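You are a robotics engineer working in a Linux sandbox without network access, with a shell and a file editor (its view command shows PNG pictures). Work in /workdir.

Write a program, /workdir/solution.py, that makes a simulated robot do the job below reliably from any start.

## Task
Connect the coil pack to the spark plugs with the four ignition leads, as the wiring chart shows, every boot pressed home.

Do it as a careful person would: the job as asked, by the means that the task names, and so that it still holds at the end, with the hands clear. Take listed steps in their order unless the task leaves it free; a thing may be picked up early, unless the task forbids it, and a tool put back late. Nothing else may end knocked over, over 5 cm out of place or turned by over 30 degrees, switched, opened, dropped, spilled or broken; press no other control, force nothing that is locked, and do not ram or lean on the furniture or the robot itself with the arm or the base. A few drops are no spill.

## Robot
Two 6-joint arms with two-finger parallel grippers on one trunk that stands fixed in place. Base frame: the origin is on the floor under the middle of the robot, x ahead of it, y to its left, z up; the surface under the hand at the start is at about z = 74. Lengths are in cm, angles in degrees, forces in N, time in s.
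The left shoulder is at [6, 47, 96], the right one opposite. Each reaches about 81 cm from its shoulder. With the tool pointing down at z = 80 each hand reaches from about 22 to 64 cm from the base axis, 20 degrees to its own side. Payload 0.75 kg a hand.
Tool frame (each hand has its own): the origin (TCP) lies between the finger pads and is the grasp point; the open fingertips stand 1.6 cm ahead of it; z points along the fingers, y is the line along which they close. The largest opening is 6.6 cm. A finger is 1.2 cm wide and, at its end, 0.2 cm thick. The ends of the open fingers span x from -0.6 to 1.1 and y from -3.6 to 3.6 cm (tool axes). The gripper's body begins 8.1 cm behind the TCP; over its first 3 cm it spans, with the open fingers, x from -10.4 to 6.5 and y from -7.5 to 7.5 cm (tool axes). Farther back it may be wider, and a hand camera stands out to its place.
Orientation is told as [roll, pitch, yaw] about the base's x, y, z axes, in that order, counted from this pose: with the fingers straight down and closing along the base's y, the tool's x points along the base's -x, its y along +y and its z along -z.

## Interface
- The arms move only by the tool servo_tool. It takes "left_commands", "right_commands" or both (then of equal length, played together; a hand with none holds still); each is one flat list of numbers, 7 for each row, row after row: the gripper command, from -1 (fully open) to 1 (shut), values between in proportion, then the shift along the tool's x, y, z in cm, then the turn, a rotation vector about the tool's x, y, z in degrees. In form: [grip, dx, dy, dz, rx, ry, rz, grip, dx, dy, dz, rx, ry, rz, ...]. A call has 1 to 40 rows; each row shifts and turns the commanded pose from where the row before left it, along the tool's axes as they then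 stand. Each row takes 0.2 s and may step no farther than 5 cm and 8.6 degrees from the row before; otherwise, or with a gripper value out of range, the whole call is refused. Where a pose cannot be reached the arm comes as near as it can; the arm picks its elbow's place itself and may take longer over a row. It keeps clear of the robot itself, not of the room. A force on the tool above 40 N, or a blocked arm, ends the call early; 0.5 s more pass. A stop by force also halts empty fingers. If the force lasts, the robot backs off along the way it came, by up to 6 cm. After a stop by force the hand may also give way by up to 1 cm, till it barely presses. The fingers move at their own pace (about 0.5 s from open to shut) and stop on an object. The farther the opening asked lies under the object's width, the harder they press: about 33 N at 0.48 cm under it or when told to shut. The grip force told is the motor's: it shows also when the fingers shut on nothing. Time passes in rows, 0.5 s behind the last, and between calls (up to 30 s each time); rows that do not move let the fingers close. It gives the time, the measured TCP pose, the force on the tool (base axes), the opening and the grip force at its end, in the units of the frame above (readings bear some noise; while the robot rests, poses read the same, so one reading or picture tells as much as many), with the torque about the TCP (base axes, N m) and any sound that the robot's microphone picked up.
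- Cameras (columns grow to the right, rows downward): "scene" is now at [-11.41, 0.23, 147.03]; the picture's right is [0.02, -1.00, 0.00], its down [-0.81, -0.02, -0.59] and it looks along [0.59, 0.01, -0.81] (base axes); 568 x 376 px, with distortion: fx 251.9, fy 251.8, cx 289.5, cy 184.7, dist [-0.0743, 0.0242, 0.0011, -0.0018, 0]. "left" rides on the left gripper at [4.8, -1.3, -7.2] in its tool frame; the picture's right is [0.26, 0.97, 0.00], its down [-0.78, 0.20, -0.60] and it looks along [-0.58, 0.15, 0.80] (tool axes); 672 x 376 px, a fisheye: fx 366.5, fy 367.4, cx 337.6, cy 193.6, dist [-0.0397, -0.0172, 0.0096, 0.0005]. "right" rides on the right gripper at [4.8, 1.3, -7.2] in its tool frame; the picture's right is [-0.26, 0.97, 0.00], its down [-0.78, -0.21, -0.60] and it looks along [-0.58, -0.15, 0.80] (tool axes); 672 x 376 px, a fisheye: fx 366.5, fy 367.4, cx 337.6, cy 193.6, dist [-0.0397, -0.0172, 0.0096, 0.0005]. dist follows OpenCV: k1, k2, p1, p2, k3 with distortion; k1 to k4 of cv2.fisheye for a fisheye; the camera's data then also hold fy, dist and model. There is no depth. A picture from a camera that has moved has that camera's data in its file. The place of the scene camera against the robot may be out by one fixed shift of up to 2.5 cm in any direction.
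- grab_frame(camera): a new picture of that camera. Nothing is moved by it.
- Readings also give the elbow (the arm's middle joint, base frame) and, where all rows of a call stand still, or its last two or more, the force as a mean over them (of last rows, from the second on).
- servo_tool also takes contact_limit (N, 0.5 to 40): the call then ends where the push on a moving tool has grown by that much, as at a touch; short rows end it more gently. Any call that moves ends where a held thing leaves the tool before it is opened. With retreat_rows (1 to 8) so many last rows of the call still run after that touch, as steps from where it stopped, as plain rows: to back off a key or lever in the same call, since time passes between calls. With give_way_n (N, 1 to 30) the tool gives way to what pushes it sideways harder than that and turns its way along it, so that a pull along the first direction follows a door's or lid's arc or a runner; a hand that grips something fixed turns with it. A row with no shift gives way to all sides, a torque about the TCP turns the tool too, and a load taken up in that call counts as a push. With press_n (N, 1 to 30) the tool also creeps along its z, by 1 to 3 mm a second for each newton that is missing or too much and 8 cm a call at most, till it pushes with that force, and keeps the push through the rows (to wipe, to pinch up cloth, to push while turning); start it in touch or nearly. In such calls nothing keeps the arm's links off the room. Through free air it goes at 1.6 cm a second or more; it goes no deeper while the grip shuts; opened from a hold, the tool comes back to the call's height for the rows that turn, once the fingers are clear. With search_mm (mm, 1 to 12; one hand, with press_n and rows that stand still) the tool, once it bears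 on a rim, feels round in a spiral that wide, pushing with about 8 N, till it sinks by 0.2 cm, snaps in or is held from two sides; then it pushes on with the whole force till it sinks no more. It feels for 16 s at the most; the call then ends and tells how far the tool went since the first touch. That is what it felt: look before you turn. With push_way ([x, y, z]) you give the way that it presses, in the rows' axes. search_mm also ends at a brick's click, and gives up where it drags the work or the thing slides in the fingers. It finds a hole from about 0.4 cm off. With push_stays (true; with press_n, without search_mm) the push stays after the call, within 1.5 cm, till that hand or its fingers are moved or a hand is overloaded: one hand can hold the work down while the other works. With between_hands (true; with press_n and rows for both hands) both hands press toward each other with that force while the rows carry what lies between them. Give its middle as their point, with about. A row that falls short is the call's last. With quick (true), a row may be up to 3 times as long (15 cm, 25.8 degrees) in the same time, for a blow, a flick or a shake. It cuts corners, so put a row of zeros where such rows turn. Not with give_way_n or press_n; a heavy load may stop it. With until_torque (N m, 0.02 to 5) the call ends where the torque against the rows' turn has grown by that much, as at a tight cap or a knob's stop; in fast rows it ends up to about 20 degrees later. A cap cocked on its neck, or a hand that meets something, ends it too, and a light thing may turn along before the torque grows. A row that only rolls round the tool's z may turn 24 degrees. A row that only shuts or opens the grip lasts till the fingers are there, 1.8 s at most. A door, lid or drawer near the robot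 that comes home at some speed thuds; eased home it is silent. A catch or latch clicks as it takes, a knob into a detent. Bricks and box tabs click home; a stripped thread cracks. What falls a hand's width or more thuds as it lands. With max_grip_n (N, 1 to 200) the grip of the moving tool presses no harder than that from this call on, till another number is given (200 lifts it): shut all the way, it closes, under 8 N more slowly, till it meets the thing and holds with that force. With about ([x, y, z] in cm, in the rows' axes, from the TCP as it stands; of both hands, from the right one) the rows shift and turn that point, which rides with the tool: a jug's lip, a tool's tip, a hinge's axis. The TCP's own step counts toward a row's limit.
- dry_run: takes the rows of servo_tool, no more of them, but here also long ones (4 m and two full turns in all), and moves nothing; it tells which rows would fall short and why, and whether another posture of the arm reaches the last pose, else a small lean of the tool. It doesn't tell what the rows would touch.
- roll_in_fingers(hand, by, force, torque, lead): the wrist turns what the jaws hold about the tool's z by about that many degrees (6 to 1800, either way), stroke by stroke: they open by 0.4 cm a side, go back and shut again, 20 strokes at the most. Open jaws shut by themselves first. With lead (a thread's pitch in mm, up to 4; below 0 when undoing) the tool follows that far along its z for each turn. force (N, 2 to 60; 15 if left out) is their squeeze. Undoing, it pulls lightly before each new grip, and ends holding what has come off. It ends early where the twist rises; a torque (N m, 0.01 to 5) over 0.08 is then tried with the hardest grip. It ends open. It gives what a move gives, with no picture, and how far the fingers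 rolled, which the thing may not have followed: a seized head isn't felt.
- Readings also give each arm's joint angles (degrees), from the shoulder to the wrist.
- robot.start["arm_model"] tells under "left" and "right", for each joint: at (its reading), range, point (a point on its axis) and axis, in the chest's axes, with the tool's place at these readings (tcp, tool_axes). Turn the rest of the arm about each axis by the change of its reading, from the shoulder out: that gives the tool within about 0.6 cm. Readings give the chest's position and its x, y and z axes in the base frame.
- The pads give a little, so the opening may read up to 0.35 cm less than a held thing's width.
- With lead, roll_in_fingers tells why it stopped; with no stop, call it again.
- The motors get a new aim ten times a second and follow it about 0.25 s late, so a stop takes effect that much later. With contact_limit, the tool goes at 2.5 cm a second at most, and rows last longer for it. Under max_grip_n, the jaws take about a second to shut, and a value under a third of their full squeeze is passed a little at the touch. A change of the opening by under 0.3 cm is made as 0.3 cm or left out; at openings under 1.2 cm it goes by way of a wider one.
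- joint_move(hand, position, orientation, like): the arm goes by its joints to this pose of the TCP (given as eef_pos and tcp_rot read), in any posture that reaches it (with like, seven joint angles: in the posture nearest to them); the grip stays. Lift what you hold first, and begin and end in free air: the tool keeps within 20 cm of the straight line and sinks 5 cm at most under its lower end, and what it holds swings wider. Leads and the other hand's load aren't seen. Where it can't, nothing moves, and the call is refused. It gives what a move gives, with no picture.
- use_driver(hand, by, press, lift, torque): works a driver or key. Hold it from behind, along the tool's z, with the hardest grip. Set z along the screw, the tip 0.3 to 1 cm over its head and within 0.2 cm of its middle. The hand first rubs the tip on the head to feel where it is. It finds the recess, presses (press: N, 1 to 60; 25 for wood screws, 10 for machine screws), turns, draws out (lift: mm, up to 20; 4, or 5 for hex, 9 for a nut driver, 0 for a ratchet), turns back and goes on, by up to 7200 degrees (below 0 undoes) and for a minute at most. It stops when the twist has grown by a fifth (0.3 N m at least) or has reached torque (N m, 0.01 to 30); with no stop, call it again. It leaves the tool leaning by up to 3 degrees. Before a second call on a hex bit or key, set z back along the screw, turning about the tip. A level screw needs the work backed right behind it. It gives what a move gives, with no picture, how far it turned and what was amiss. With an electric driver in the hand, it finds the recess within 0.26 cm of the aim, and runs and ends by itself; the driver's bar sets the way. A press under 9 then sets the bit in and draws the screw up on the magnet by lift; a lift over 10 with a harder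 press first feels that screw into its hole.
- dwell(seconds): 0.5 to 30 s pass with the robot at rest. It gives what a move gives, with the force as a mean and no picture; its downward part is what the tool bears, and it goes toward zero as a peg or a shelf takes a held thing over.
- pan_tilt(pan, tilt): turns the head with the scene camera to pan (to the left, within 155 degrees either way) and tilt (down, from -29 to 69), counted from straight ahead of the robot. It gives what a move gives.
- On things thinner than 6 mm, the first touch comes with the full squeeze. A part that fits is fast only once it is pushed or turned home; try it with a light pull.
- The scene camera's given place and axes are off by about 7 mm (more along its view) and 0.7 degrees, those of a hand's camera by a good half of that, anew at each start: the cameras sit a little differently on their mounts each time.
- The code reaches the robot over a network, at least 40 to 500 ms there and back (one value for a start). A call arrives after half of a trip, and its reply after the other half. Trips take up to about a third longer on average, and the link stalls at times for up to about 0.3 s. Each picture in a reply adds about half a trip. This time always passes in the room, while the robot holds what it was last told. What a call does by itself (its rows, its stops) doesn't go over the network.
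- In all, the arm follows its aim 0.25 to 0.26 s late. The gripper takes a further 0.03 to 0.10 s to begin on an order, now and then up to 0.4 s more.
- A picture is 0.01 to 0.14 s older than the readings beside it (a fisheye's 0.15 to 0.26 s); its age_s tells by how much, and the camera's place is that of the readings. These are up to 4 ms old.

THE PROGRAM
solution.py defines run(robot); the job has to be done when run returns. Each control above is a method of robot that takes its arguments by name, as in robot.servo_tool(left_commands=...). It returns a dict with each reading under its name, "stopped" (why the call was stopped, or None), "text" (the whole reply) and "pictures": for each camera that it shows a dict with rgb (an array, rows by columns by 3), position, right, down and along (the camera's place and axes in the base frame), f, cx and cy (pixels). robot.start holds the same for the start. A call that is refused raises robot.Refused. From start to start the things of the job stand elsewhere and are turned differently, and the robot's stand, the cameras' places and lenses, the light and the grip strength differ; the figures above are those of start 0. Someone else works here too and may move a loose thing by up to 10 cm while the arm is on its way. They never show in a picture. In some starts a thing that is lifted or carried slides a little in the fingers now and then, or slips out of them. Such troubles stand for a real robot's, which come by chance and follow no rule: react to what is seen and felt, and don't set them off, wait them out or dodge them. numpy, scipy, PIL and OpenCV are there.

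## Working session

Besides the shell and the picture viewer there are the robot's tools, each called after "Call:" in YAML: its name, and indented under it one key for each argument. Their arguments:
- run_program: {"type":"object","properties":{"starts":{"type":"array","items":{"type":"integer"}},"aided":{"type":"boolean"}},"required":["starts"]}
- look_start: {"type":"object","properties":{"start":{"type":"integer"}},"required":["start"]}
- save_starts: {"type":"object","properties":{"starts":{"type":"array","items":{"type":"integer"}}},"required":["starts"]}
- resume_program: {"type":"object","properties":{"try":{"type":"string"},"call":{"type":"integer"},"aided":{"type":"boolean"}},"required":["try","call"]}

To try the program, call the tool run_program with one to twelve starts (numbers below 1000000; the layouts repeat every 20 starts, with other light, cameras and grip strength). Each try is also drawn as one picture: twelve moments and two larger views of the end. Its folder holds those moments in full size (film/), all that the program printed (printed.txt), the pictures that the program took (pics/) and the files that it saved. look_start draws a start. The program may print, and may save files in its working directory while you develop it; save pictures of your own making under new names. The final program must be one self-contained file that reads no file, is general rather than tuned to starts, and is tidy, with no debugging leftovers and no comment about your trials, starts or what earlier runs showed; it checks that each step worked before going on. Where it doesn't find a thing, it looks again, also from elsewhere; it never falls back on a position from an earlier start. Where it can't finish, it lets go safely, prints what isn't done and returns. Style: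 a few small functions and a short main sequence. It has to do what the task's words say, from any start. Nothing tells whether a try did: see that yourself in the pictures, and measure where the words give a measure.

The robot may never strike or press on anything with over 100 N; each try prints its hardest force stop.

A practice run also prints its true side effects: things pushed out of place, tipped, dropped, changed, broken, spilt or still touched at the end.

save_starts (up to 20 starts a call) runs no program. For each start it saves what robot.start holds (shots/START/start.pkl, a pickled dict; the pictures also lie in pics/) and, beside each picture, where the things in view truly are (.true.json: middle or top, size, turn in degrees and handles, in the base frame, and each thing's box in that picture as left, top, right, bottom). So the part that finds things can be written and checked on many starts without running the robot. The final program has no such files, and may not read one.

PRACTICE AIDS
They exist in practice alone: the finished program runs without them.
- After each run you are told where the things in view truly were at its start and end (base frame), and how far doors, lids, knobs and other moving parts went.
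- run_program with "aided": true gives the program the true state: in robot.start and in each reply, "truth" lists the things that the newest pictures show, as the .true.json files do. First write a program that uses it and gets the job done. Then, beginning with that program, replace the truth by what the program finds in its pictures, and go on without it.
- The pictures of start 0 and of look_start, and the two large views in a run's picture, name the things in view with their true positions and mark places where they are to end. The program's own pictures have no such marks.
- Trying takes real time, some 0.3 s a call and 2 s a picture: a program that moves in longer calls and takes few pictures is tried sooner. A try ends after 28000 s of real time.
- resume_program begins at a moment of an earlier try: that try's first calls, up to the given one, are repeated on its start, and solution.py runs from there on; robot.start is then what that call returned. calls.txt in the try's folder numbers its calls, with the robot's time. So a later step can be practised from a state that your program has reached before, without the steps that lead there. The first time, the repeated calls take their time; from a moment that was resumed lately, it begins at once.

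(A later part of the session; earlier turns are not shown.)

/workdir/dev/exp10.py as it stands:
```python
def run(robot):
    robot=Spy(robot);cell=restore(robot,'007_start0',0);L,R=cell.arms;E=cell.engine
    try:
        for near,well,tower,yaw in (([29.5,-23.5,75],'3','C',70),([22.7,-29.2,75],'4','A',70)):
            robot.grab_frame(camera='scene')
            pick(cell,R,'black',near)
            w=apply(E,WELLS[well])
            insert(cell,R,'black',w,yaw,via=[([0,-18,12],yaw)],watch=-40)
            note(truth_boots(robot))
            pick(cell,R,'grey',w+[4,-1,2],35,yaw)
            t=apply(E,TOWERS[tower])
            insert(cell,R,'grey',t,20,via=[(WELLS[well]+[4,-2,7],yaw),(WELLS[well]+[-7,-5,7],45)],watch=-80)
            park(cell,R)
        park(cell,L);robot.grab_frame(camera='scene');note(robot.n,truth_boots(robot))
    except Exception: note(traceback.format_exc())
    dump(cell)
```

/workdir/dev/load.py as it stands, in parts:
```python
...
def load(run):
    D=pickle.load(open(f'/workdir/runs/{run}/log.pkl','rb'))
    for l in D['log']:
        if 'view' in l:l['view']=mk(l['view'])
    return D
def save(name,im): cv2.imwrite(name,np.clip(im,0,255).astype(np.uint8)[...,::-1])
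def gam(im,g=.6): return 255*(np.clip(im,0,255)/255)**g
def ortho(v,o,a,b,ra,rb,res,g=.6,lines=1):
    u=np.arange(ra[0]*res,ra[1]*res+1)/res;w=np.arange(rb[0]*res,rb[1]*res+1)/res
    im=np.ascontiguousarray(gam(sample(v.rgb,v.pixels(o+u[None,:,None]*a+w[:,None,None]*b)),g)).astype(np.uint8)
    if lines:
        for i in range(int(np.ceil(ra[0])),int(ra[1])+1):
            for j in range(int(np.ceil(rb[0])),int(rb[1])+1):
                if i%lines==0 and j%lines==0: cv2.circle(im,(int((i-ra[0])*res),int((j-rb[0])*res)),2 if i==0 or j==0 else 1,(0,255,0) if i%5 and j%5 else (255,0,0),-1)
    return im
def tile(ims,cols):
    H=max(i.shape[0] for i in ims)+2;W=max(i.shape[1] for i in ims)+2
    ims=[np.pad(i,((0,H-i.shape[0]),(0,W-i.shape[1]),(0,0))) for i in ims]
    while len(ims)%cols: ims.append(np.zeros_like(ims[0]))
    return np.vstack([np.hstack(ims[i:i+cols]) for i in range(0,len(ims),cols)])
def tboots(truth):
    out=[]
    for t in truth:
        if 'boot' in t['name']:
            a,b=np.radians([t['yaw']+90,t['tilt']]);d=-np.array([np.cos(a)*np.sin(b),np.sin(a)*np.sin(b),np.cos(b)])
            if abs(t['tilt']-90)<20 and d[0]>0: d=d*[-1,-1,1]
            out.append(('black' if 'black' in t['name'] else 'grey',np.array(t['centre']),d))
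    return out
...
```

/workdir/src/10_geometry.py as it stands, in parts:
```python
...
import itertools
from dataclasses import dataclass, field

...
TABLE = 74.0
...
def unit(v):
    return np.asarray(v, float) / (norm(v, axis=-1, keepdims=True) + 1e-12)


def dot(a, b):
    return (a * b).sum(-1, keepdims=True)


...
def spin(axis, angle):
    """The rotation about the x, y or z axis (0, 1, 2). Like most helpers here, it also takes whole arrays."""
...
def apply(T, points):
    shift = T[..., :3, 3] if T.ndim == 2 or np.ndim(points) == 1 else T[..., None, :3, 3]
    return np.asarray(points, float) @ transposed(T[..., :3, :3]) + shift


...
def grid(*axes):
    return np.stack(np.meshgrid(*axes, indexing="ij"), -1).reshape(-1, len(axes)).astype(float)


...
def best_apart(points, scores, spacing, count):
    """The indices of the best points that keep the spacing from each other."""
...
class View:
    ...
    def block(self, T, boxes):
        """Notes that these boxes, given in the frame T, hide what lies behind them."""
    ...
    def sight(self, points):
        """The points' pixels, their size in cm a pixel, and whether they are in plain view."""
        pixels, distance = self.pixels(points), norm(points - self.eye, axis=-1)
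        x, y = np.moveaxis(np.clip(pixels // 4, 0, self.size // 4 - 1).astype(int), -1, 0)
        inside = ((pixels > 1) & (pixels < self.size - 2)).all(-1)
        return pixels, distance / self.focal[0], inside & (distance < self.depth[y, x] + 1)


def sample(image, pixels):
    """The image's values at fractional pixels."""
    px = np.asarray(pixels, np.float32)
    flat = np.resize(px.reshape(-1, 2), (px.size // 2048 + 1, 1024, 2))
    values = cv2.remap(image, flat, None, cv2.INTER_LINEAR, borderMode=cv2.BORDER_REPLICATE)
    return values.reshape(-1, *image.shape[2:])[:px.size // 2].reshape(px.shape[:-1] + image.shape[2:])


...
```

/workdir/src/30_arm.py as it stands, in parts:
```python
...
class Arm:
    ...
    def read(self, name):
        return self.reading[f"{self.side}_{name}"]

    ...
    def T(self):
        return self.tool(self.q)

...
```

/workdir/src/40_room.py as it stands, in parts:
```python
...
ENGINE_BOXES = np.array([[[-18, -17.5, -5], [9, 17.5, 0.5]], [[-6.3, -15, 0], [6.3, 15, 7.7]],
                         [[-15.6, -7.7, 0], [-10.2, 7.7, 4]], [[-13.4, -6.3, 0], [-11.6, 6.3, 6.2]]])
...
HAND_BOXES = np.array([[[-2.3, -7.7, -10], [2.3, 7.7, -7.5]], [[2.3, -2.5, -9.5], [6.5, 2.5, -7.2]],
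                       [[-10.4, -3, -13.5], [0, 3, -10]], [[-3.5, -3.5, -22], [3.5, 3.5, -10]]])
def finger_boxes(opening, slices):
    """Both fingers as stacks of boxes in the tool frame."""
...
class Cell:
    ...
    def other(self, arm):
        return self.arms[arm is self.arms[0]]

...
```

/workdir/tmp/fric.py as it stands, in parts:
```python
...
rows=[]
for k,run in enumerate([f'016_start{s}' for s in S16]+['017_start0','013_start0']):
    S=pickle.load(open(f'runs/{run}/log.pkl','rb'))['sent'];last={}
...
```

View /workdir/tmp/a.png

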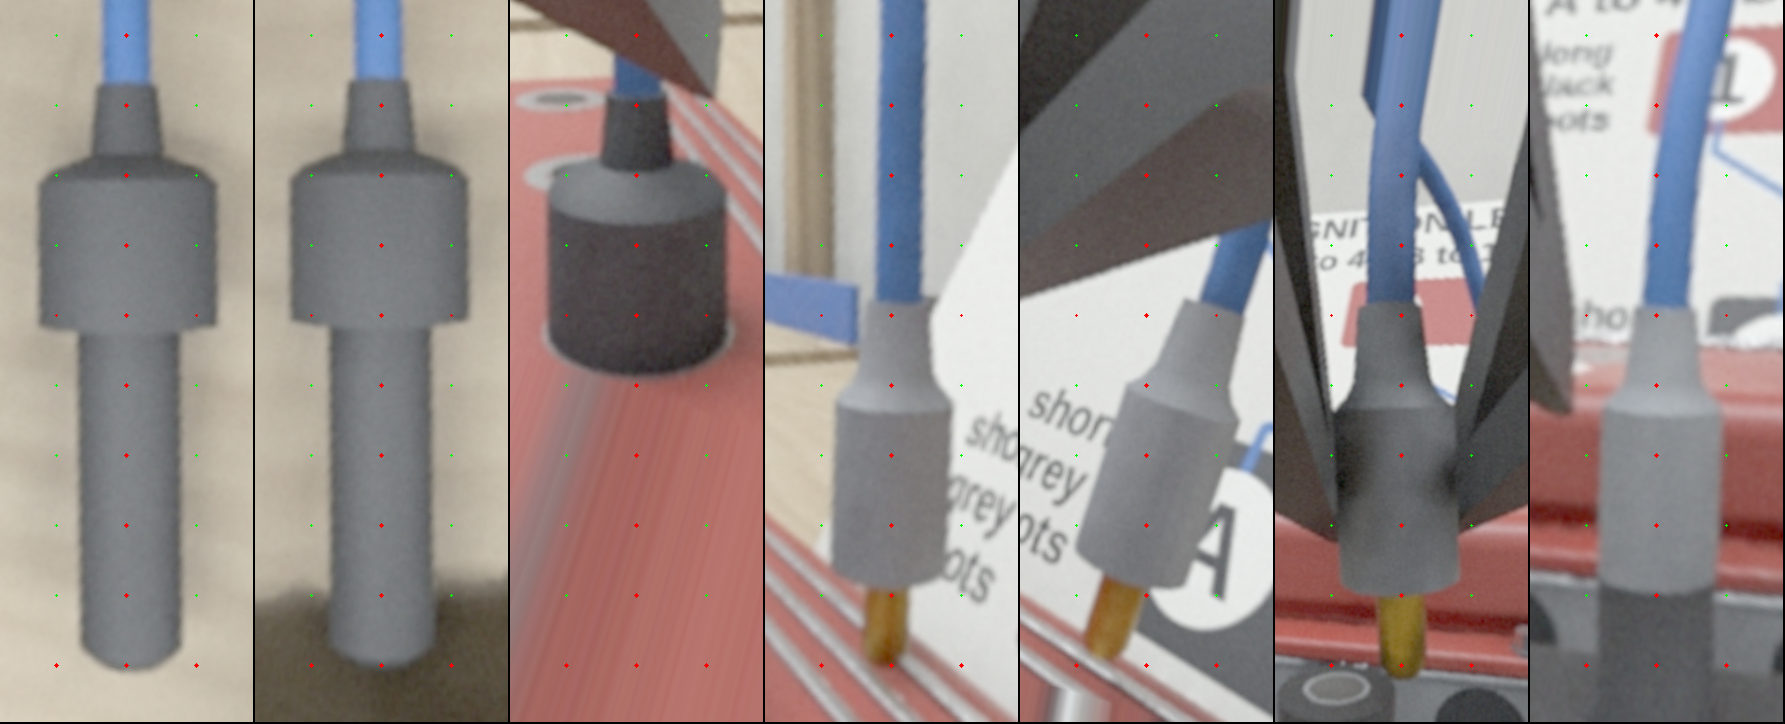

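```bash
cd /workdir; cat > src/25_leads.py <<'E'


# ---------------------------------------------------------------- finding the leads

CABLE_RADIUS = 0.35
CABLE_LENGTH = 33


@dataclass(eq=False)
class Kind:
    """The shape of a boot. Places along it count from its tip."""
    name: str
    sections: tuple  # from, to, radius: the part that goes in, the part to hold, the neck
    colours: tuple  # place, radius, colour

    def __post_init__(self):
        (_, self.depth, thin), (_, _, self.radius), (_, self.length, neck) = self.sections
        self.grip = (self.sections[1][0] + self.sections[1][1]) / 2 + 0.15
        sides = [(t, r, a, 0) for t0, t1, r in self.sections for t in np.linspace(t0 + 0.1, t1 - 0.1, 6) for a in (-90, 90)]
        rims = [(0.05, 0.72 * thin, a, 1) for a in (-45, -25, -8, 8, 25, 45)]
        rims += [(self.depth, self.radius, a, 1) for a in (-65, -52, -40, 40, 52, 65)]
        self.outline = np.array(sides + rims + [(self.length, neck, a, 2) for a in (-40, -15, 15, 40)]).T


BLACK = Kind("long black", ((0.2, 4.75, 0.71), (4.75, 6.8, 1.29), (7.25, 8.2, 0.46)),
             ((0.7, 0.7, "dark"), (2.2, 0.7, "dark"), (3.7, 0.7, "dark"), (5.4, 0.95, "dark"), (6.2, 0.95, "dark"),
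              (8.6, 0.35, "blue"), (9.4, 0.35, "blue")))
GREY = Kind("short grey", ((0.15, 1.35, 0.31), (1.35, 3.7, 0.85), (4.1, 5.2, 0.5)),
            ((0.4, 0.25, "brass"), (0.8, 0.25, "brass"), (2.2, 0.7, "plain"), (3.2, 0.7, "plain"), (4.5, 0.45, "plain"),
             (5.6, 0.35, "blue"), (6.4, 0.35, "blue")))


@dataclass(eq=False)
class Boot:
    kind: Kind
    tip: np.ndarray
    way: np.ndarray  # from the cable toward the tip
    score: float = 0.0

    def at(self, place):
        return self.tip - np.multiply.outer(place, self.way)

    @property
    def middle(self):
        return self.at(self.kind.grip)

    def moved(self, T):
        return Boot(self.kind, apply(T, self.tip), T[:3, :3] @ self.way, self.score)


@lru_cache(maxsize=40)
def colour_map(view, colour):
    """How many pixels deep each pixel lies in a patch of the colour; negative outside."""
    r, g, b = cv2.GaussianBlur(view.rgb, (0, 0), 0.7).transpose(2, 0, 1)
    warmth = (r - b) / (r + b + 20)
    mask = {"blue": warmth < -0.2, "brass": (warmth > 0.33) & (g > 0.62 * r), "plain": np.abs(warmth + 0.02) < 0.1,
            "dark": (np.abs(warmth) < 0.2) & (g < 95)}[colour]
    inside, outside = (cv2.distanceTransform(m.astype(np.uint8), cv2.DIST_L2, 5) for m in (mask, ~mask))
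    return cv2.GaussianBlur(np.minimum(inside, 99) - np.minimum(outside, 99), (0, 0), 0.7)


@lru_cache(maxsize=20)
def edge_map(view, blur):
    """Thin edges, smeared by blur pixels, as vectors at twice the angle of their normals."""
    image = cv2.GaussianBlur(16 * np.sqrt(view.rgb), (0, 0), 1.0)
    gradient = cv2.Sobel(image, -1, 1, 0) + 1j * cv2.Sobel(image, -1, 0, 1)
    doubled = (gradient ** 2).mean(-1)
    slope = np.sqrt(doubled) * 16
    thin = cv2.Canny(slope.real.astype(np.int16), slope.imag.astype(np.int16), 80, 120, L2gradient=True) > 0
    edges = thin * doubled / (np.abs(doubled) + 20 ** 2)
    return cv2.GaussianBlur(np.dstack([edges.real, edges.imag]).astype(np.float32), (0, 0), blur) * 2.5 * blur


def evidence(views, points, radius, colour):
    """How well the views agree that a rod of this colour runs through the points: from -2 to 1."""
    total = 0
    for view in views:
        pixels, scale, seen = view.sight(points)
        value = np.clip(sample(colour_map(view, colour), pixels) * scale / radius, -2, 1)
        if colour == "blue":
            value = np.maximum(value, np.where(sample(colour_map(view, "dark"), pixels) > 0, -0.7, -2))
        total = total + np.stack([value * seen, seen])
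    return total[0] / np.maximum(total[1] + 0.5, 2.5)


def colour_score(views, kind, tips, ways):
    return np.mean([evidence(views, tips - t * ways, r, colour) for t, r, colour in kind.colours], 0)


def edge_score(view, kind, tips, ways, blur):
    """The share of the boot's outline that lies on edges of the picture, smeared by blur cm."""
    t, r, angle, role = kind.outline[..., None]
    tips, ways = tips[:, None], ways[:, None]
    axis = tips - t * ways
    to_eye = view.eye - axis
    near = to_eye - ways * dot(to_eye, ways)
    angle = np.where(role == 0, np.sign(angle) * np.arccos(r / np.maximum(norm(near, axis=-1, keepdims=True), 2)),
                     np.radians(angle))
    near = unit(near) * np.where((role == 1) & (dot(to_eye, ways) > 0), -1, 1)
    side = np.cross(ways, near)
    points = axis + r * (near * np.cos(angle) + side * np.sin(angle))
    along = np.where(role == 0, ways, side * np.cos(angle) - near * np.sin(angle))
    pixels, scale, seen = view.sight(points)
    u, v = np.moveaxis(unit(view.pixels(points + 0.05 * along) - pixels), -1, 0)
    edges = sample(edge_map(view, max(1, round(blur / np.median(scale)))), pixels)
    return (np.minimum(edges[..., 0] * (v * v - u * u) - edges[..., 1] * 2 * u * v, 1) * seen).mean(-1)


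def fit_boot(views, boot, cm=0.3, degrees=8, prior=None):
    """The pose near the given one that best fits the pictures, found by narrowing random search."""
    kind, random = boot.kind, np.random.default_rng(0)
    across = np.linalg.svd(boot.way[None])[2][1:]
    mean, spread = np.zeros(5), np.diag([cm] * 3 + [np.radians(degrees)] * 2) ** 2
    for blur in np.repeat([0.25, 0.12, 0.06], 5):
        x = random.multivariate_normal(mean, spread, 200)
        ways = unit(boot.way + x[:, 3:] @ across)
        tips = boot.middle + x[:, :3] + kind.grip * ways
        scores = 0.4 * colour_score(views, kind, tips, ways) + (prior(tips, ways) if prior else 0)
        scores += np.sort([edge_score(view, kind, tips, ways, blur) for view in views], 0)[-4:].mean(0)
        elite = x[np.argsort(scores)[-30:]]
        mean, spread = elite.mean(0), 0.3 * spread + 0.7 * (elite - mean).T @ (elite - mean) / 30
    return Boot(kind, tips[scores.argmax()], ways[scores.argmax()], scores.max())


def blue_cloud(views, low, high):
    """Points on cables within a box."""
    points = grid(*map(np.arange, low, high, [0.75] * 3))
    points = points[evidence(views, points, CABLE_RADIUS, "blue") > -0.3]
    points = (points[:, None] + grid(*[(-0.25, 0, 0.25)] * 3)).reshape(-1, 3)
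    scores = evidence(views, points, CABLE_RADIUS, "blue")
    return points[scores > 0.25][best_apart(points[scores > 0.25], scores[scores > 0.25], 0.55, 600)]


def directions(count):
    """Unit vectors spread evenly over the sphere."""
    z, angle = np.linspace(-1, 1, count), np.arange(count) * np.pi * (3 - 5 ** 0.5)
    return np.column_stack([np.sqrt(1 - z * z) * np.cos(angle), np.sqrt(1 - z * z) * np.sin(angle), z])


def find_boots(views, kind, cloud, least=0.45):
    """The boots of this kind in which cables of the cloud end."""
    ways = np.tile(directions(400), (len(cloud), 1))
    tips = np.repeat(cloud, 400, 0) + (kind.length + 0.4) * ways
    scores = np.zeros(len(tips))
    for t, r, colour in kind.colours[::-1]:
        scores += evidence(views, tips - t * ways, r, colour)
        keep = np.argsort(scores)[-max(len(scores) // 2, 500):]
        tips, ways, scores = tips[keep], ways[keep], scores[keep]
    scores = scores / len(kind.colours) + np.mean([edge_score(view, kind, tips, ways, 0.25) for view in views], 0)
    seeds = [i for i in best_apart(tips - kind.grip * ways, scores, 1.5, 6) if scores[i] > 0.2]
    boots = [fit_boot(views, Boot(kind, tips[i], ways[i])) for i in seeds]
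    order = best_apart(np.array([b.middle for b in boots]), [b.score for b in boots], 1.6 * kind.radius, 6)
    return [boots[i] for i in order if boots[i].score > least]
E
sed -i 's/^from dataclasses import dataclass, field/from dataclasses import dataclass, field\nfrom functools import lru_cache/' src/10_geometry.py
cat >> dev/load.py <<'E'
def prep(v,T,op,E,other=None):
    v.depth=np.full(v.size[::-1]//4,999,np.float32);v.block(T,finger_boxes(op,20));v.block(E,ENGINE_BOXES)
    if other is not None: v.block(other[0],np.vstack([HAND_BOXES,finger_boxes(other[1],12)]))
    return v
def drawboot(im,v,b,c=(255,255,0)):
    s=unit(np.cross(b.way,b.middle-v.eye))
    for t0,t1,r in b.kind.sections:
        cv2.polylines(im,[(v.pixels(np.array([b.at(t0)+r*s,b.at(t1)+r*s,b.at(t1)-r*s,b.at(t0)-r*s]))*16).astype(np.int32)],True,c,1,cv2.LINE_AA,4)
def pic(v,boots=(),cables=(),cloud=(),g=.6):
    im=np.ascontiguousarray(gam(v.rgb,g)).astype(np.uint8)
    for b in boots:drawboot(im,v,b)
    for k,c in enumerate(cables):cv2.polylines(im,[(v.pixels(c)*16).astype(np.int32)],False,[(255,0,0),(0,255,0),(255,0,255),(255,128,0)][k%4],1,cv2.LINE_AA,4)
    if len(cloud):
        for p in v.pixels(cloud):cv2.circle(im,tuple(p.astype(int).tolist()),1,(255,255,255),-1)
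    return np.ascontiguousarray(im[::-1,::-1]) if v.fisheye else im
E
cat > tmp/t.py <<'E'
exec(open('/workdir/dev/load.py').read())
for s in map(int,sys.argv[1:]):
  D=load(f'016_start{s}');E=D['engine']
  for side,sg in(('left',1),('right',-1)):
    L=[l for l in D['log'] if l['tag']=='survey' and l['side']==side]
    views=[prep(l['view'],l['T'],6.6,E) for l in L]
    tr=[b for b in tboots(D['log'][-1]['truth']) if b[1][1]*sg>0]
    t=time.time();cloud=blue_cloud(views,[15,min(sg*8,sg*60),74],[70,max(sg*8,sg*60),79]);t1=time.time()
    out=[]
    for kind,name,h in((BLACK,'black',3.5),(GREY,'grey',2)):
        for b in find_boots(views,kind,cloud,0.2):
            k,c,d=min([x for x in tr if x[0]==name],key=lambda x:norm(x[1]-b.at(h)))
            e=b.at(h)-c
            out.append(f"{name[0]}{b.score:.2f}"+(f"{e.round(1)}{np.degrees(np.arccos(min(1,b.way@d))):.0f}" if norm(e)<1.5 else 'X'))
    print(s,side,len(views),len(cloud),'%.1f %.1f'%(t1-t,time.time()-t1),' '.join(out))
E
export OMP_NUM_THREADS=1; python tmp/t.py 0 6 9 11 14 15 > tmp/o1 & python tmp/t.py 17 18 19 4 8 13 >tmp/o2; wait; cat tmp/o1 tmp/o2
```

```text
0 left 5 372 0.3 6.4 b0.87[ 0.3  0.4 -0.2]1 b0.82[ 0.3  0.3 -0.1]1 g0.75[ 0.3  0.2 -0.2]1 g0.72[ 0.3  0.2 -0.2]0 g0.26X
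0 right 5 331 0.2 6.3 b1.00[ 0.5  0.2 -0. ]1 b0.62[ 0.6  0.2 -0.1]1 b0.40X g0.67[ 0.5  0.2 -0. ]1 g0.57[ 0.5  0.2 -0. ]1 g0.31X
6 left 5 453 0.2 5.3 b1.03[ 0.8  0.2 -0.2]0 b0.76[ 0.8  0.2 -0.1]1 g0.72[ 0.9  0.2 -0.2]2 g0.70[ 0.8  0.2 -0.2]2 g0.35X
6 right 5 373 0.2 6.3 b1.03[1.1 0.1 0.1]0 b1.02[1.1 0.  0. ]0 g0.80[ 1.   0.1 -0.1]1 g0.67[1.  0.2 0.1]1 g0.26X
9 left 5 378 0.3 6.5 b1.11[ 0.7 -0.3 -0.1]1 b0.81[ 0.9 -0.2 -0.1]0 g0.70[ 0.7 -0.3 -0.2]2 g0.53[ 0.8 -0.2 -0.1]1 g0.29X g0.25X
9 right 5 286 0.4 6.2 b1.03[ 0.4 -0.5 -0.3]0 b0.75[ 0.3 -0.5 -0.3]0 g0.66[ 0.3 -0.5 -0.4]2 g0.61[ 0.2 -0.6 -0.3]0 g0.34X
11 left 5 483 0.3 6.9 b0.97[ 0.5 -0.4 -0. ]0 b0.34X g0.75[ 0.4 -0.4  0. ]1 g0.55[ 0.3 -0.2  0.1]2 g0.23X
11 right 5 328 0.3 6.4 b1.04[-0.3 -0.5 -0. ]1 g0.68[-0.3 -0.6 -0.1]1 g0.59[-0.4 -0.4  0. ]1 g0.28X g0.26X
14 left 5 311 0.2 6.4 b0.86[ 0.1  0.3 -0. ]1 b0.66[-0.1  0.2 -0. ]0 b0.40X b0.38X g0.75[-0.1  0.3  0.1]1 g0.72[0.1 0.4 0. ]1 g0.23X g0.20X g0.20X
14 right 5 300 0.2 6.4 b0.92[0.7 0.2 0. ]0 b0.83[ 0.6  0.2 -0. ]1 g0.77[ 0.5  0.2 -0. ]1 g0.75[ 0.7  0.2 -0. ]2
15 left 5 332 0.2 6.5 b0.82[ 0.1  0.5 -0.3]0 b0.69[ 0.1  0.5 -0.1]1 b0.47X b0.41X g0.72[ 0.1  0.4 -0.1]2 g0.68[ 0.1  0.5 -0.1]1 g0.27X g0.26X
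15 right 5 347 0.3 6.4 b1.02[0.5 0.4 0. ]0 b0.87[0.5 0.4 0. ]0 b0.38X b0.36X g0.78[0.5 0.4 0.1]2 g0.57[0.6 0.4 0.1]1 g0.25X g0.25X g0.20X
17 left 5 360 0.4 6.5 b0.99[-0.3  0.4 -0.2]0 b0.91[-0.4  0.3 -0.2]0 g0.69[-0.4  0.4 -0.2]1 g0.59[-0.4  0.5 -0.2]0 g0.26X g0.24X
17 right 5 322 0.3 6.2 b0.93[ 0.2  0.2 -0.2]1 b0.34X b0.34X g0.63[ 0.2  0.2 -0.1]3 g0.28X g0.27[ 0.2 -0.  -0.4]4 g0.27X
18 left 5 380 0.2 5.5 b1.00[-0.3  0.4 -0.1]0 b0.67[-0.1  0.1 -0.5]7 g0.72[-0.1  0.3 -0. ]1 g0.71[-0.3  0.3  0. ]2 g0.29X
18 right 5 350 0.3 6.3 b0.97[0.5 0.3 0. ]1 b0.82[0.4 0.2 0. ]1 g0.86[0.5 0.3 0.1]1 g0.55[ 0.5  0.2 -0.1]2 g0.26X g0.23X
19 left 5 314 0.2 6.4 b0.98[ 0.2 -0.3 -0.1]1 b0.73[ 0.3 -0.2 -0. ]0 b0.44X b0.42X g0.71[ 0.1 -0.2 -0. ]1 g0.48[ 0.1 -0.1 -0. ]1 g0.26X g0.24X
19 right 5 352 0.2 5.5 b1.01[-0.3 -0.4 -0. ]1 b0.34X g0.67[-0.3 -0.4 -0.1]4 g0.56[-0.4 -0.3 -0.1]1 g0.27X
4 left 5 306 0.4 5.2 b0.95[-0.1  0.3 -0.2]1 b0.76[-0.1  0.3 -0.1]1 g0.62[-0.2  0.3 -0.1]0 g0.58[-0.1  0.3 -0.1]1
4 right 5 239 0.3 5.8 b0.85[ 0.1  0.2 -0.2]1 b0.50[ 0.2 -0.4 -0.8]10 g0.63[ 0.1  0.1 -0.1]2 g0.60[ 0.2  0.  -0.1]0 g0.23X
8 left 5 332 0.3 6.4 b0.86[-0.2  0.1  0. ]1 b0.75[-0.2  0.   0.1]2 b0.37X g0.73[-0.3  0.1  0.1]1 g0.50[-0.2  0.1 -0. ]2 g0.21X
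8 right 5 312 0.1 5.1 b0.88[ 0.3 -0.1 -0.2]1 b0.68[ 0.2  0.  -0.1]1 g0.66[ 0.2 -0.1 -0.1]2 g0.61[ 0.3 -0.  -0.1]1
13 left 5 332 0.4 6.5 b0.94[ 0.2  0.  -0.1]1 b0.90[ 0.3  0.1 -0.1]1 g0.82[ 0.3 -0.  -0.1]1 g0.50[ 0.1 -0.1 -0.1]2 g0.26X
13 right 5 307 0.2 6.4 b1.11[-0.1 -0.1  0. ]1 b0.58[ 0.2  0.4 -0.9]12 g0.74[-0.1  0.   0.1]0 g0.34X g0.30[ 0.4  0.4 -1.3]23 g0.28X g0.22X
```

```bash
cd /workdir; cat >> src/25_leads.py <<'E'


def trace(views, black, greys):
    """Follows the cable from a black boot. Returns its course, a point a cm, and the grey boot it ends in, if any."""
    bends = np.vstack([[0, 0, 0], 0.15 * directions(14), 0.33 * directions(30), 0.55 * directions(40)])
    paths, ways, scores = black.at(black.kind.length)[None, None], -black.way[None], np.zeros(1)
    endings = []
    for length in range(1, CABLE_LENGTH + 3):
        onward = unit(ways[:, None] + bends)
        points = paths[:, -1:] + onward
        gain = evidence(views, points, CABLE_RADIUS, "blue") - 3 * (1 - dot(onward, ways[:, None])[..., 0])
        if length > 5:
            gain -= (norm(points[:, :, None] - paths[:, None, :-4], axis=-1) < 0.6).any(-1)
        scores = (scores[:, None] + gain).ravel()
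        points, onward = points.reshape(-1, 3), onward.reshape(-1, 3)
        keep = np.argsort(scores)[-2500:]
        keep = keep[best_apart(np.c_[points, onward][keep], scores[keep], 0.35, 80)]
        paths = np.concatenate([paths[keep // len(bends)], points[keep, None]], 1)
        ways, scores = onward[keep], scores[keep]
        for grey in greys if length >= CABLE_LENGTH - 2 else ():
            miss = norm(paths[:, -1] - grey.at(grey.kind.length), axis=-1) + norm(ways - grey.way, axis=-1)
            endings += [(scores[i] - 3 * miss[i], paths[i], grey) for i in np.flatnonzero(miss < 1.5)]
        if length == CABLE_LENGTH:
            endings.append((scores[0] - 12, paths[0], None))
    return max(endings, key=lambda e: e[0])[1:]
E
cat > tmp/t.py <<'E'
exec(open('/workdir/dev/load.py').read())
ims=[]
for s,side in [(int(a[:-1]),a[-1]) for a in sys.argv[2:]]:
    D=load(f'016_start{s}');E=D['engine'];sg=1 if side=='l' else -1
    L=[l for l in D['log'] if l['tag']=='survey' and l['side'][0]==side]
    views=[prep(l['view'],l['T'],6.6,E) for l in L]
    cloud=blue_cloud(views,[15,min(sg*8,sg*60),74],[70,max(sg*8,sg*60),79])
    B,G=find_boots(views,BLACK,cloud,.5),find_boots(views,GREY,cloud);t=time.time()
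    R=[trace(views,b,G) for b in B]
    print(s,side,'%.1f'%(time.time()-t),[(len(p)-1,g and (G.index(g),round(norm(p[-1]-g.at(5.2)),1)),round(evidence(views,p,.35,'blue').mean(),2)) for p,g in R])
    if len(R)==2:
        d=norm((R[0][0][:,None]-R[1][0])[...,:2],axis=-1);i=np.flatnonzero(d.min(1)<.8);print('   cross',i,R[0][0][i,2]-R[1][0][d.argmin(1)[i],2])
    ims.append(pic(views[0],B+G,[p for p,g in R]))
save(sys.argv[1],tile(ims,3))
E
export OMP_NUM_THREADS=1; python tmp/t.py tmp/m0.png 0l 6r 9l 11l 11r 14l > tmp/o1 & python tmp/t.py tmp/m1.png 15r 17l 18r 19l 19r 4r >tmp/o2; wait; cat tmp/o1 tmp/o2 | sed 's/np.float64//g;s/np.float32//g'; python -c "
import cv2,numpy as np
cv2.imwrite('tmp/a.png',cv2.resize(np.vstack([cv2.imread('tmp/m0.png'),cv2.imread('tmp/m1.png')]),None,fx=.85,fy=.85,interpolation=cv2.INTER_AREA))"
```

```text
0 l 0.9 [(35, (0, (0.8)), (0.68)), (35, (1, (0.9)), (0.68))]
   cross [ 6  7  8 16 17 18] [-0.49 -0.58 -0.59  0.48  0.57  0.7 ]
6 r 0.9 [(35, (1, (0.6)), (0.67)), (35, (0, (0.7)), (0.67))]
   cross [ 9 14] [-0.88  0.31]
9 l 1.0 [(35, (0, (0.5)), (0.68)), (35, (1, (1.1)), (0.72))]
   cross [] []
11 l 0.5 [(35, (0, (0.3)), (0.59))]
11 r 0.5 [(35, (0, (0.5)), (0.64))]
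14 l 1.0 [(35, (1, (0.6)), (0.62)), (35, (0, (1.1)), (0.58))]
   cross [10 11 12 13] [0.36 0.23 0.09 0.11]
15 r 1.0 [(33, None, (0.6)), (33, None, (0.62))]
   cross [16 17] [-0.18 -0.82]
17 l 1.0 [(35, (1, (0.7)), (0.68)), (35, (0, (0.7)), (0.71))]
   cross [11 12 19 20] [-1.63 -1.48 -0.82 -0.74]
18 r 1.0 [(35, (0, (0.6)), (0.67)), (35, (1, (0.8)), (0.65))]
   cross [] []
19 l 1.0 [(35, (0, (0.5)), (0.59)), (35, (1, (0.7)), (0.57))]
   cross [] []
19 r 0.5 [(33, None, (0.62))]
4 r 0.5 [(33, None, (0.24))]
```

View /workdir/tmp/a.png

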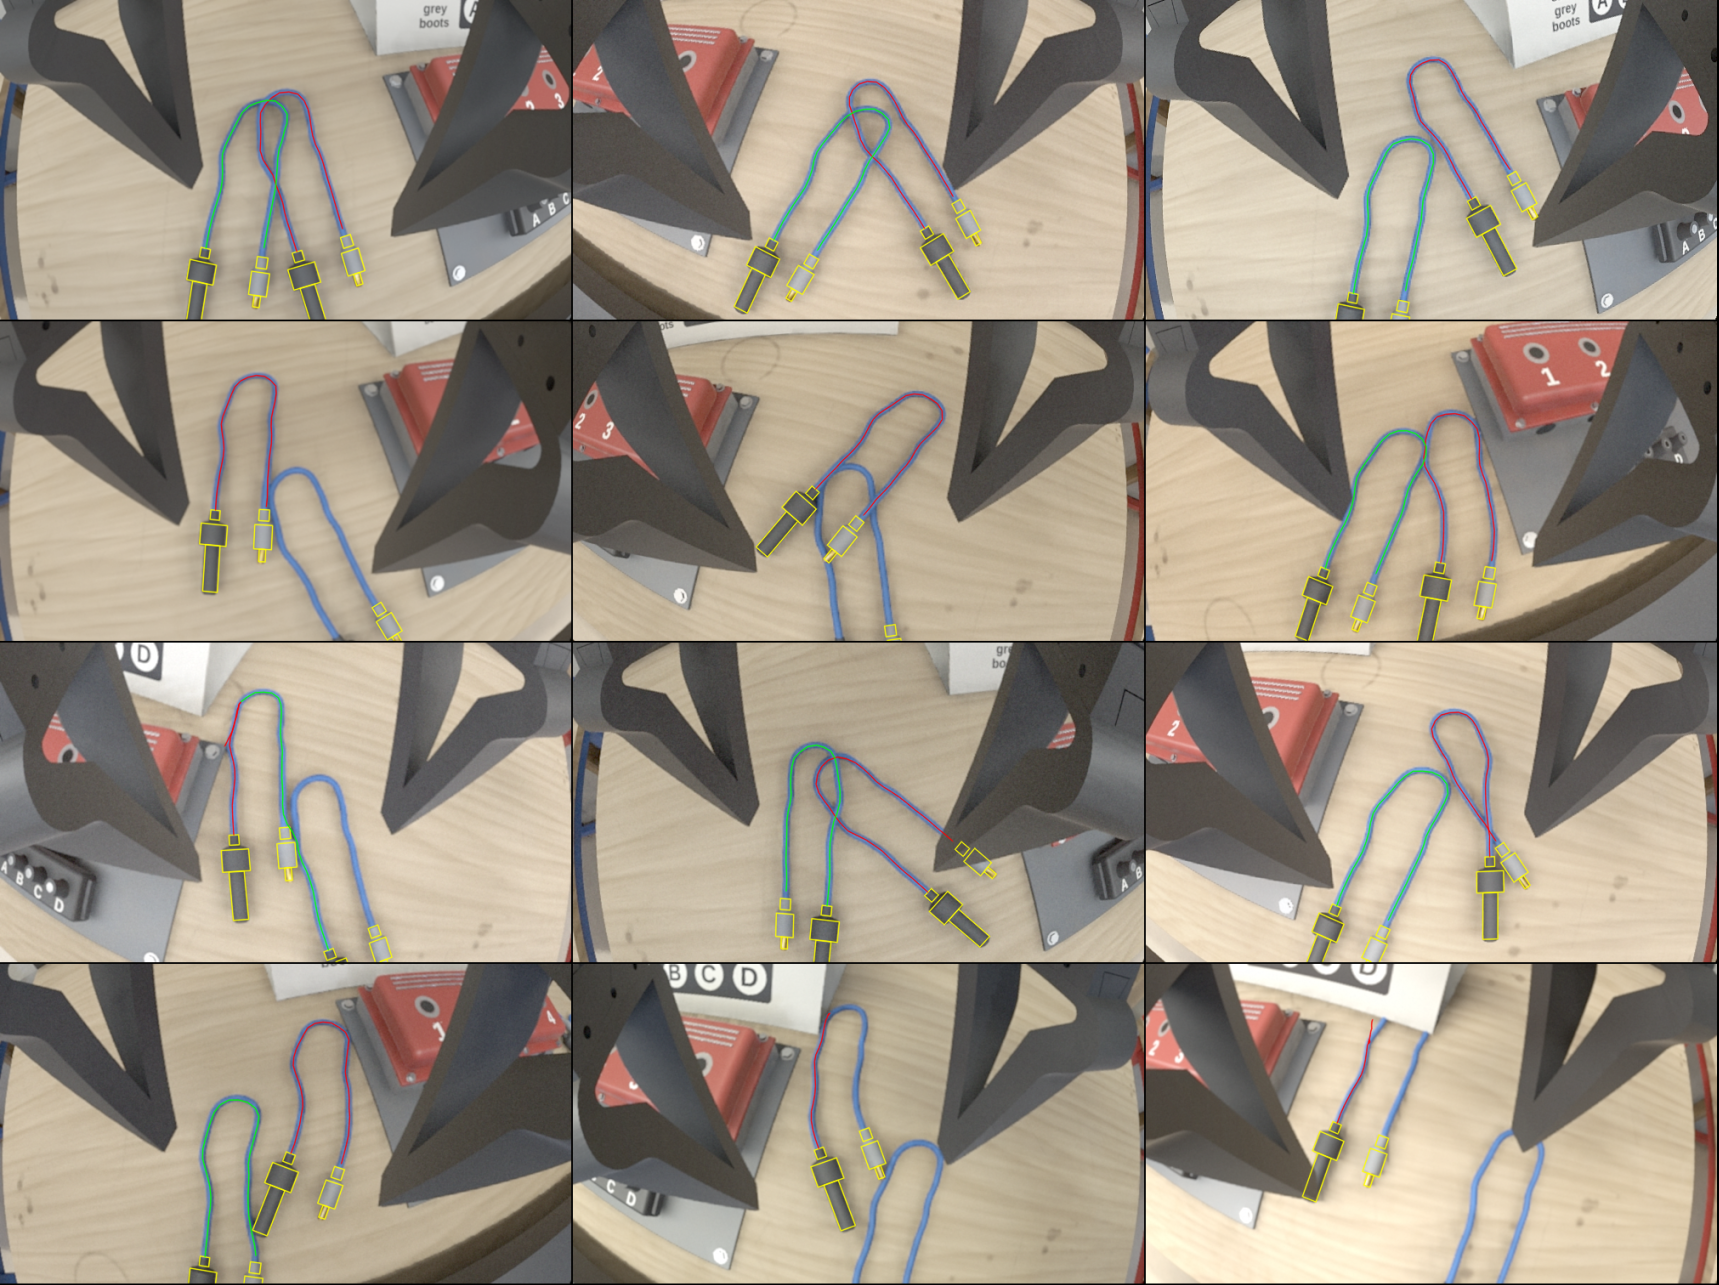

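```bash
cd /workdir; python - <<'E'
s=open('src/25_leads.py').read()
s=s.replace("CABLE_LENGTH = 33","CABLE_LENGTH = 36")
s=s.replace("""        if length > 5:
""","""        gain -= 3 * np.maximum(TABLE - points[..., 2], 0)
        if length > 5:
""")
open('src/25_leads.py','w').write(s)
E
export OMP_NUM_THREADS=1; python tmp/t.py tmp/m0.png 15r 19r 0l 14l | sed 's/np.float64//g;s/np.float32//g' > tmp/o1 &
cat > tmp/t2.py <<'E'
exec(open('/workdir/dev/load.py').read())
OFF=np.array([.42,.2,0]);ims=[]
for run in('017_start0','013_start0','007_start0'):
  D=load(run);E=D['engine'];L=D['log']
  for i,l in enumerate(L[:-1]):
    if l['tag']=='own' and L[i+1]['tag']=='watch' and 'kind' in l:
        kind=BLACK if l['kind']=='black' else GREY;T=l['T']
        k,c,d=min([b for b in l['truth']+L[i+1]['truth'] if b[0]==l['kind']],key=lambda b:norm(b[1]-T[:3,3]))
        if norm(c-T[:3,3])>4:continue
        op=2.2 if kind is BLACK else 1.6
        own=prep(l['view'],T,op,E);w=L[i+1]['view'];prep(w,w.T@inv(inv(T)@own.T),6.6,E,(T,op)) if 0 else None
        w.depth=np.full(w.size[::-1]//4,999,np.float32);w.block(E,ENGINE_BOXES);w.block(T,np.vstack([HAND_BOXES,finger_boxes(op,12)]))
        way=np.array([.819,0,.574]);b0=Boot(kind,np.array([.35,0,.7 if kind is BLACK else .3])+kind.grip*way,way).moved(T)
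        true=c+OFF+d*(3.5 if kind is BLACK else 2)
        for views in([own,w],[own]):
            t=time.time();b=fit_boot(views,b0,.3,6)
            print(run,i,kind.name,len(views),'z %.1f'%true[2],'init',b0.tip-true,'err',b.tip-true,b.way-d,'%.2f'%b.score,[round(float(edge_score(v,kind,b.tip[None],b.way[None],.06)[0]),2) for v in views],'%.1fs'%(time.time()-t))
            if len(views)==2 and len(ims)<8:
                for v in views:
                    im=pic(v,[b],g=.5);x,y=(v.size-1-v.pixels(b.at(2.5))).astype(int);h=150 if v is own else 60
                    ims.append(cv2.resize(cv2.getRectSubPix(im,(2*h,2*h),(int(x),int(y))),(420,420)))
save('tmp/a.png',tile(ims,4))
E
python tmp/t2.py; wait; cat tmp/o1
```

```text
017_start0 4 long black 2 z 81.9 init [0.07 0.03 0.04] err [-0.15  0.23  0.14] [-0.01  0.04  0.  ] 0.52 [0.31, 0.34] 0.4s
017_start0 4 long black 1 z 81.9 init [0.07 0.03 0.04] err [0.82 1.96 0.43] [0.13 0.28 0.04] 0.50 [0.4] 0.2s
017_start0 6 long black 2 z 76.7 init [ 0.14  0.07 -0.06] err [ 0.15 -0.2   0.01] [ 0.01 -0.02  0.  ] 0.41 [0.33, 0.24] 0.3s
017_start0 6 long black 1 z 76.7 init [ 0.14  0.07 -0.06] err [ 0.02 -0.27  0.03] [-0.02 -0.05  0.  ] 0.45 [0.37] 0.1s
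017_start0 14 short grey 2 z 80.5 init [ 0.03 -0.12  0.18] err [ 0.01 -0.14 -0.13] [ 0.03 -0.04  0.  ] 0.54 [0.5, 0.22] 0.4s
017_start0 14 short grey 1 z 80.5 init [ 0.03 -0.12  0.18] err [ 0.06 -0.13 -0.16] [ 0.02 -0.04  0.  ] 0.62 [0.51] 0.1s
017_start0 16 short grey 2 z 78.8 init [ 0.15 -0.01  0.22] err [ 0.88  0.05 -0.08] [0.17 0.   0.01] 0.32 [0.25, 0.14] 0.4s
017_start0 16 short grey 1 z 78.8 init [ 0.15 -0.01  0.22] err [ 0.21 -0.05 -0.11] [-0.04 -0.03  0.  ] 0.35 [0.28] 0.1s
017_start0 24 long black 2 z 82.0 init [ 0.02  0.11 -0.1 ] err [-0.18  0.24  0.39] [-0.03  0.03  0.  ] 0.45 [0.37, 0.25] 0.4s
017_start0 24 long black 1 z 82.0 init [ 0.02  0.11 -0.1 ] err [1.22 2.16 0.4 ] [0.12 0.22 0.02] 0.45 [0.33] 0.2s
017_start0 26 long black 2 z 76.8 init [ 0.04  0.07 -0.2 ] err [ 0.1  -0.01  0.  ] [0.01 0.01 0.  ] 0.40 [0.4, 0.14] 0.4s
017_start0 26 long black 1 z 76.8 init [ 0.04  0.07 -0.2 ] err [ 0.06 -0.05 -0.02] [-0.   -0.01  0.  ] 0.50 [0.41] 0.1s
013_start0 4 long black 2 z 81.8 init [-0.12  0.01 -0.1 ] err [-0.36 -0.41  0.39] [-0.06 -0.06  0.  ] 0.47 [0.26, 0.23] 0.4s
013_start0 4 long black 1 z 81.8 init [-0.12  0.01 -0.1 ] err [ 0.27 -2.16 -0.06] [ 0.01 -0.22  0.02] 0.43 [0.31] 0.1s
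013_start0 6 long black 2 z 76.7 init [-0.01 -0.14 -0.2 ] err [ 0.38 -0.2   0.28] [ 0.08 -0.02  0.  ] 0.36 [0.2, 0.22] 0.4s
013_start0 6 long black 1 z 76.7 init [-0.01 -0.14 -0.2 ] err [-0.24 -0.39  0.33] [-0.   -0.11  0.01] 0.31 [0.24] 0.1s
007_start0 4 long black 2 z 81.3 init [0.05 0.05 0.13] err [-0.08  0.    0.05] [ 0. -0. -0.] 0.68 [0.41, 0.49] 0.4s
007_start0 4 long black 1 z 81.3 init [0.05 0.05 0.13] err [-0.02  0.    0.02] [-0.   -0.01  0.  ] 0.58 [0.45] 0.1s
007_start0 6 long black 2 z 80.3 init [ 0.9   0.57 -0.13] err [ 0.04  0.03 -0.04] [ 0.01  0.01 -0.  ] 0.53 [0.4, 0.26] 0.4s
007_start0 6 long black 1 z 80.3 init [ 0.9   0.57 -0.13] err [ 0.28  0.15 -0.04] [ 0.02  0.02 -0.  ] 0.57 [0.44] 0.1s
15 r 1.1 [(36, (0, (0.4)), (0.65)), (36, (1, (0.2)), (0.66))]
   cross [] []
19 r 0.6 [(36, (0, (0.4)), (0.57))]
0 l 1.1 [(36, (0, (0.4)), (0.69)), (36, (1, (0.2)), (0.69))]
   cross [ 6  7  8 17 18] [-0.5  -0.5  -0.64  0.3  -0.02]
14 l 1.1 [(36, (1, (0.3)), (0.62)), (36, (0, (0.1)), (0.57))]
   cross [10 11 12 13] [0.36 0.23 0.09 0.11]
```

View /workdir/tmp/a.png

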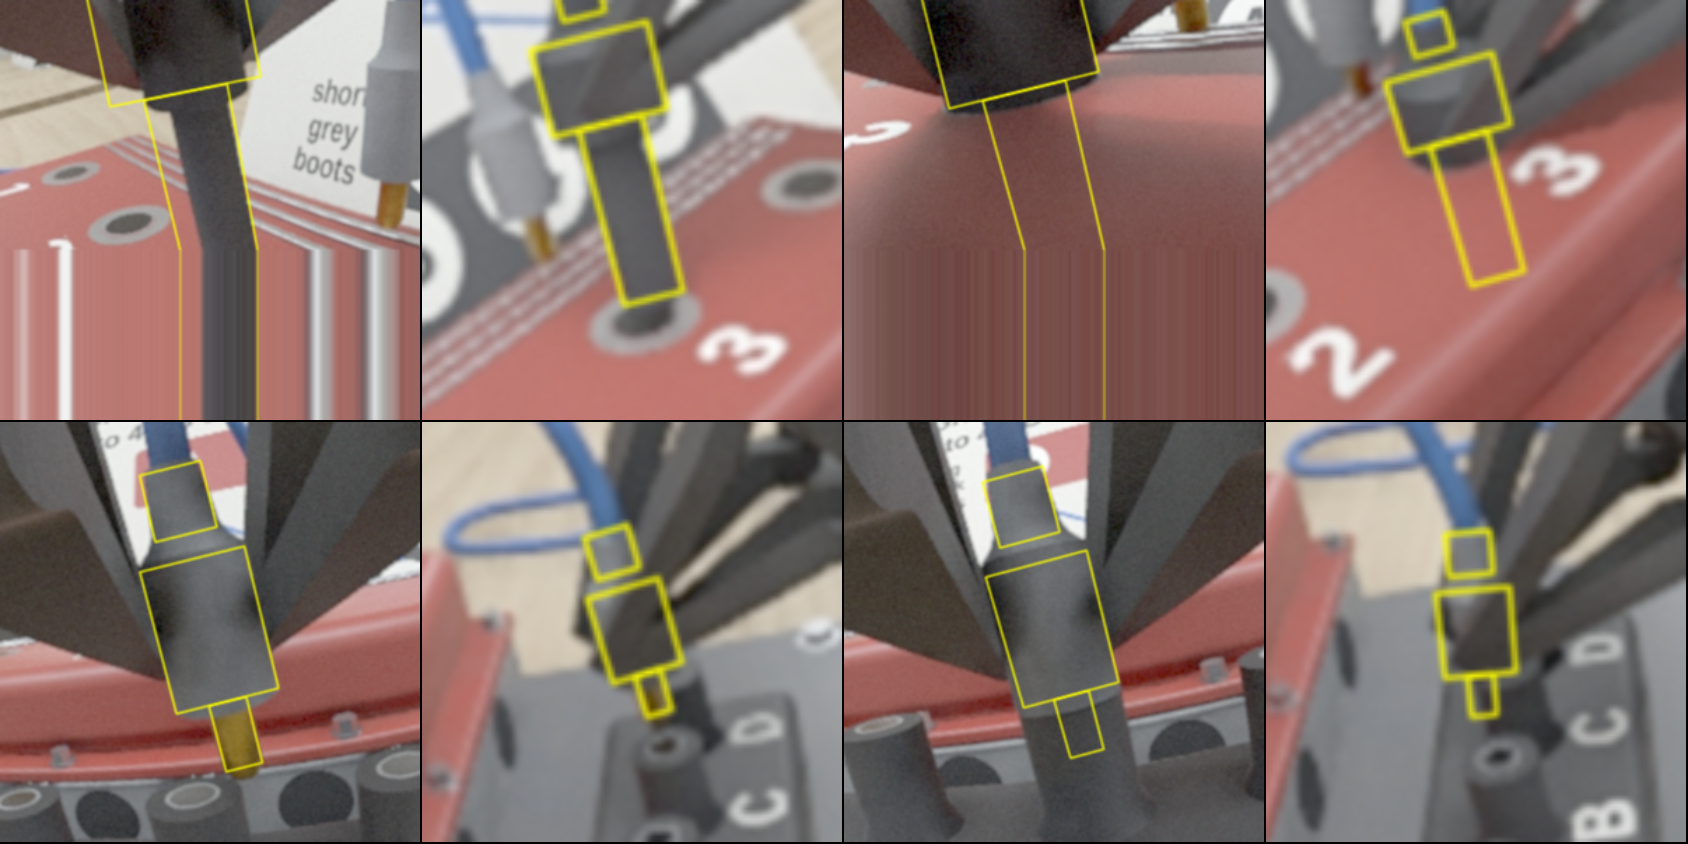

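```bash
cd /workdir; ls runs/016_start4/pics | head -30 | tr '\n' ' '; python - <<'E'
import json,glob,numpy as np
for s in range(20):
    T=json.load(open(glob.glob(f'shots/{s}/pics/*scene*.true.json')[0]))['things']
    for t in T:
        if 'chart' in t['name']:print(s,t['centre'],t['yaw'],t['tilt'],t['foot_top_z'],end=' | ')
E
cat > tmp/t2.py <<'E'
exec(open('/workdir/dev/load.py').read())
ims=[]
D=load('017_start0');v=D['log'][9]['view'];E=D['engine']
for lean in(22,28,34):
    R=spin(2,-2);up=R@np.array([np.sin(np.radians(lean)),0,np.cos(np.radians(lean))])
    ims.append(ortho(v,np.array([62.8,-4.5,74])+R@[-9.65,0,0],R@[0,-1,0],-up,(-22,22),(-31,1),14,g=.8,lines=1))
save('tmp/a.png',tile(ims,3))
E
python tmp/t2.py
```

```text
000_left.json 000_left.png 000_right.json 000_right.png 000_scene.json 000_scene.png 005_scene.json 005_scene.png 009_left.json 009_left.png 013_left.json 013_left.png 017_left.json 017_left.png 021_left.json 021_left.png 025_left.json 025_left.png 029_left.json 029_left.png 033_left.json 033_left.png 039_right.json 039_right.png 042_right.json 042_right.png 047_right.json 047_right.png 051_right.json 051_right.png 0 [62.4, -4.7, 87.3] -92.0 0 [74.0, 100.5] | 2 [70.5, -7.5, 87.3] -81.0 0 [74.0, 100.5] | 3 [71.4, 13.1, 87.3] -102.0 0 [74.0, 100.5] | 6 [67.7, 3.9, 87.3] -83.0 0 [74.0, 100.5] | 7 [67.8, -1.9, 87.3] -101.0 0 [74.0, 100.5] | 8 [69.7, 9.9, 87.3] -91.0 0 [74.0, 100.5] | 10 [68.2, 18.7, 87.3] -90.0 0 [74.0, 100.5] | 13 [69.9, 8.8, 87.4] -90.0 1 [74.0, 100.8] | 14 [65.8, -10.9, 87.3] -94.0 0 [74.0, 100.5] | 16 [70.4, 8.3, 87.3] -93.0 0 [74.0, 100.5] | 18 [72.0, 1.5, 87.3] -88.0 0 [74.0, 100.5] | 19 [62.1, 7.9, 87.3] -89.0 0 [74.0, 100.5] | 
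```

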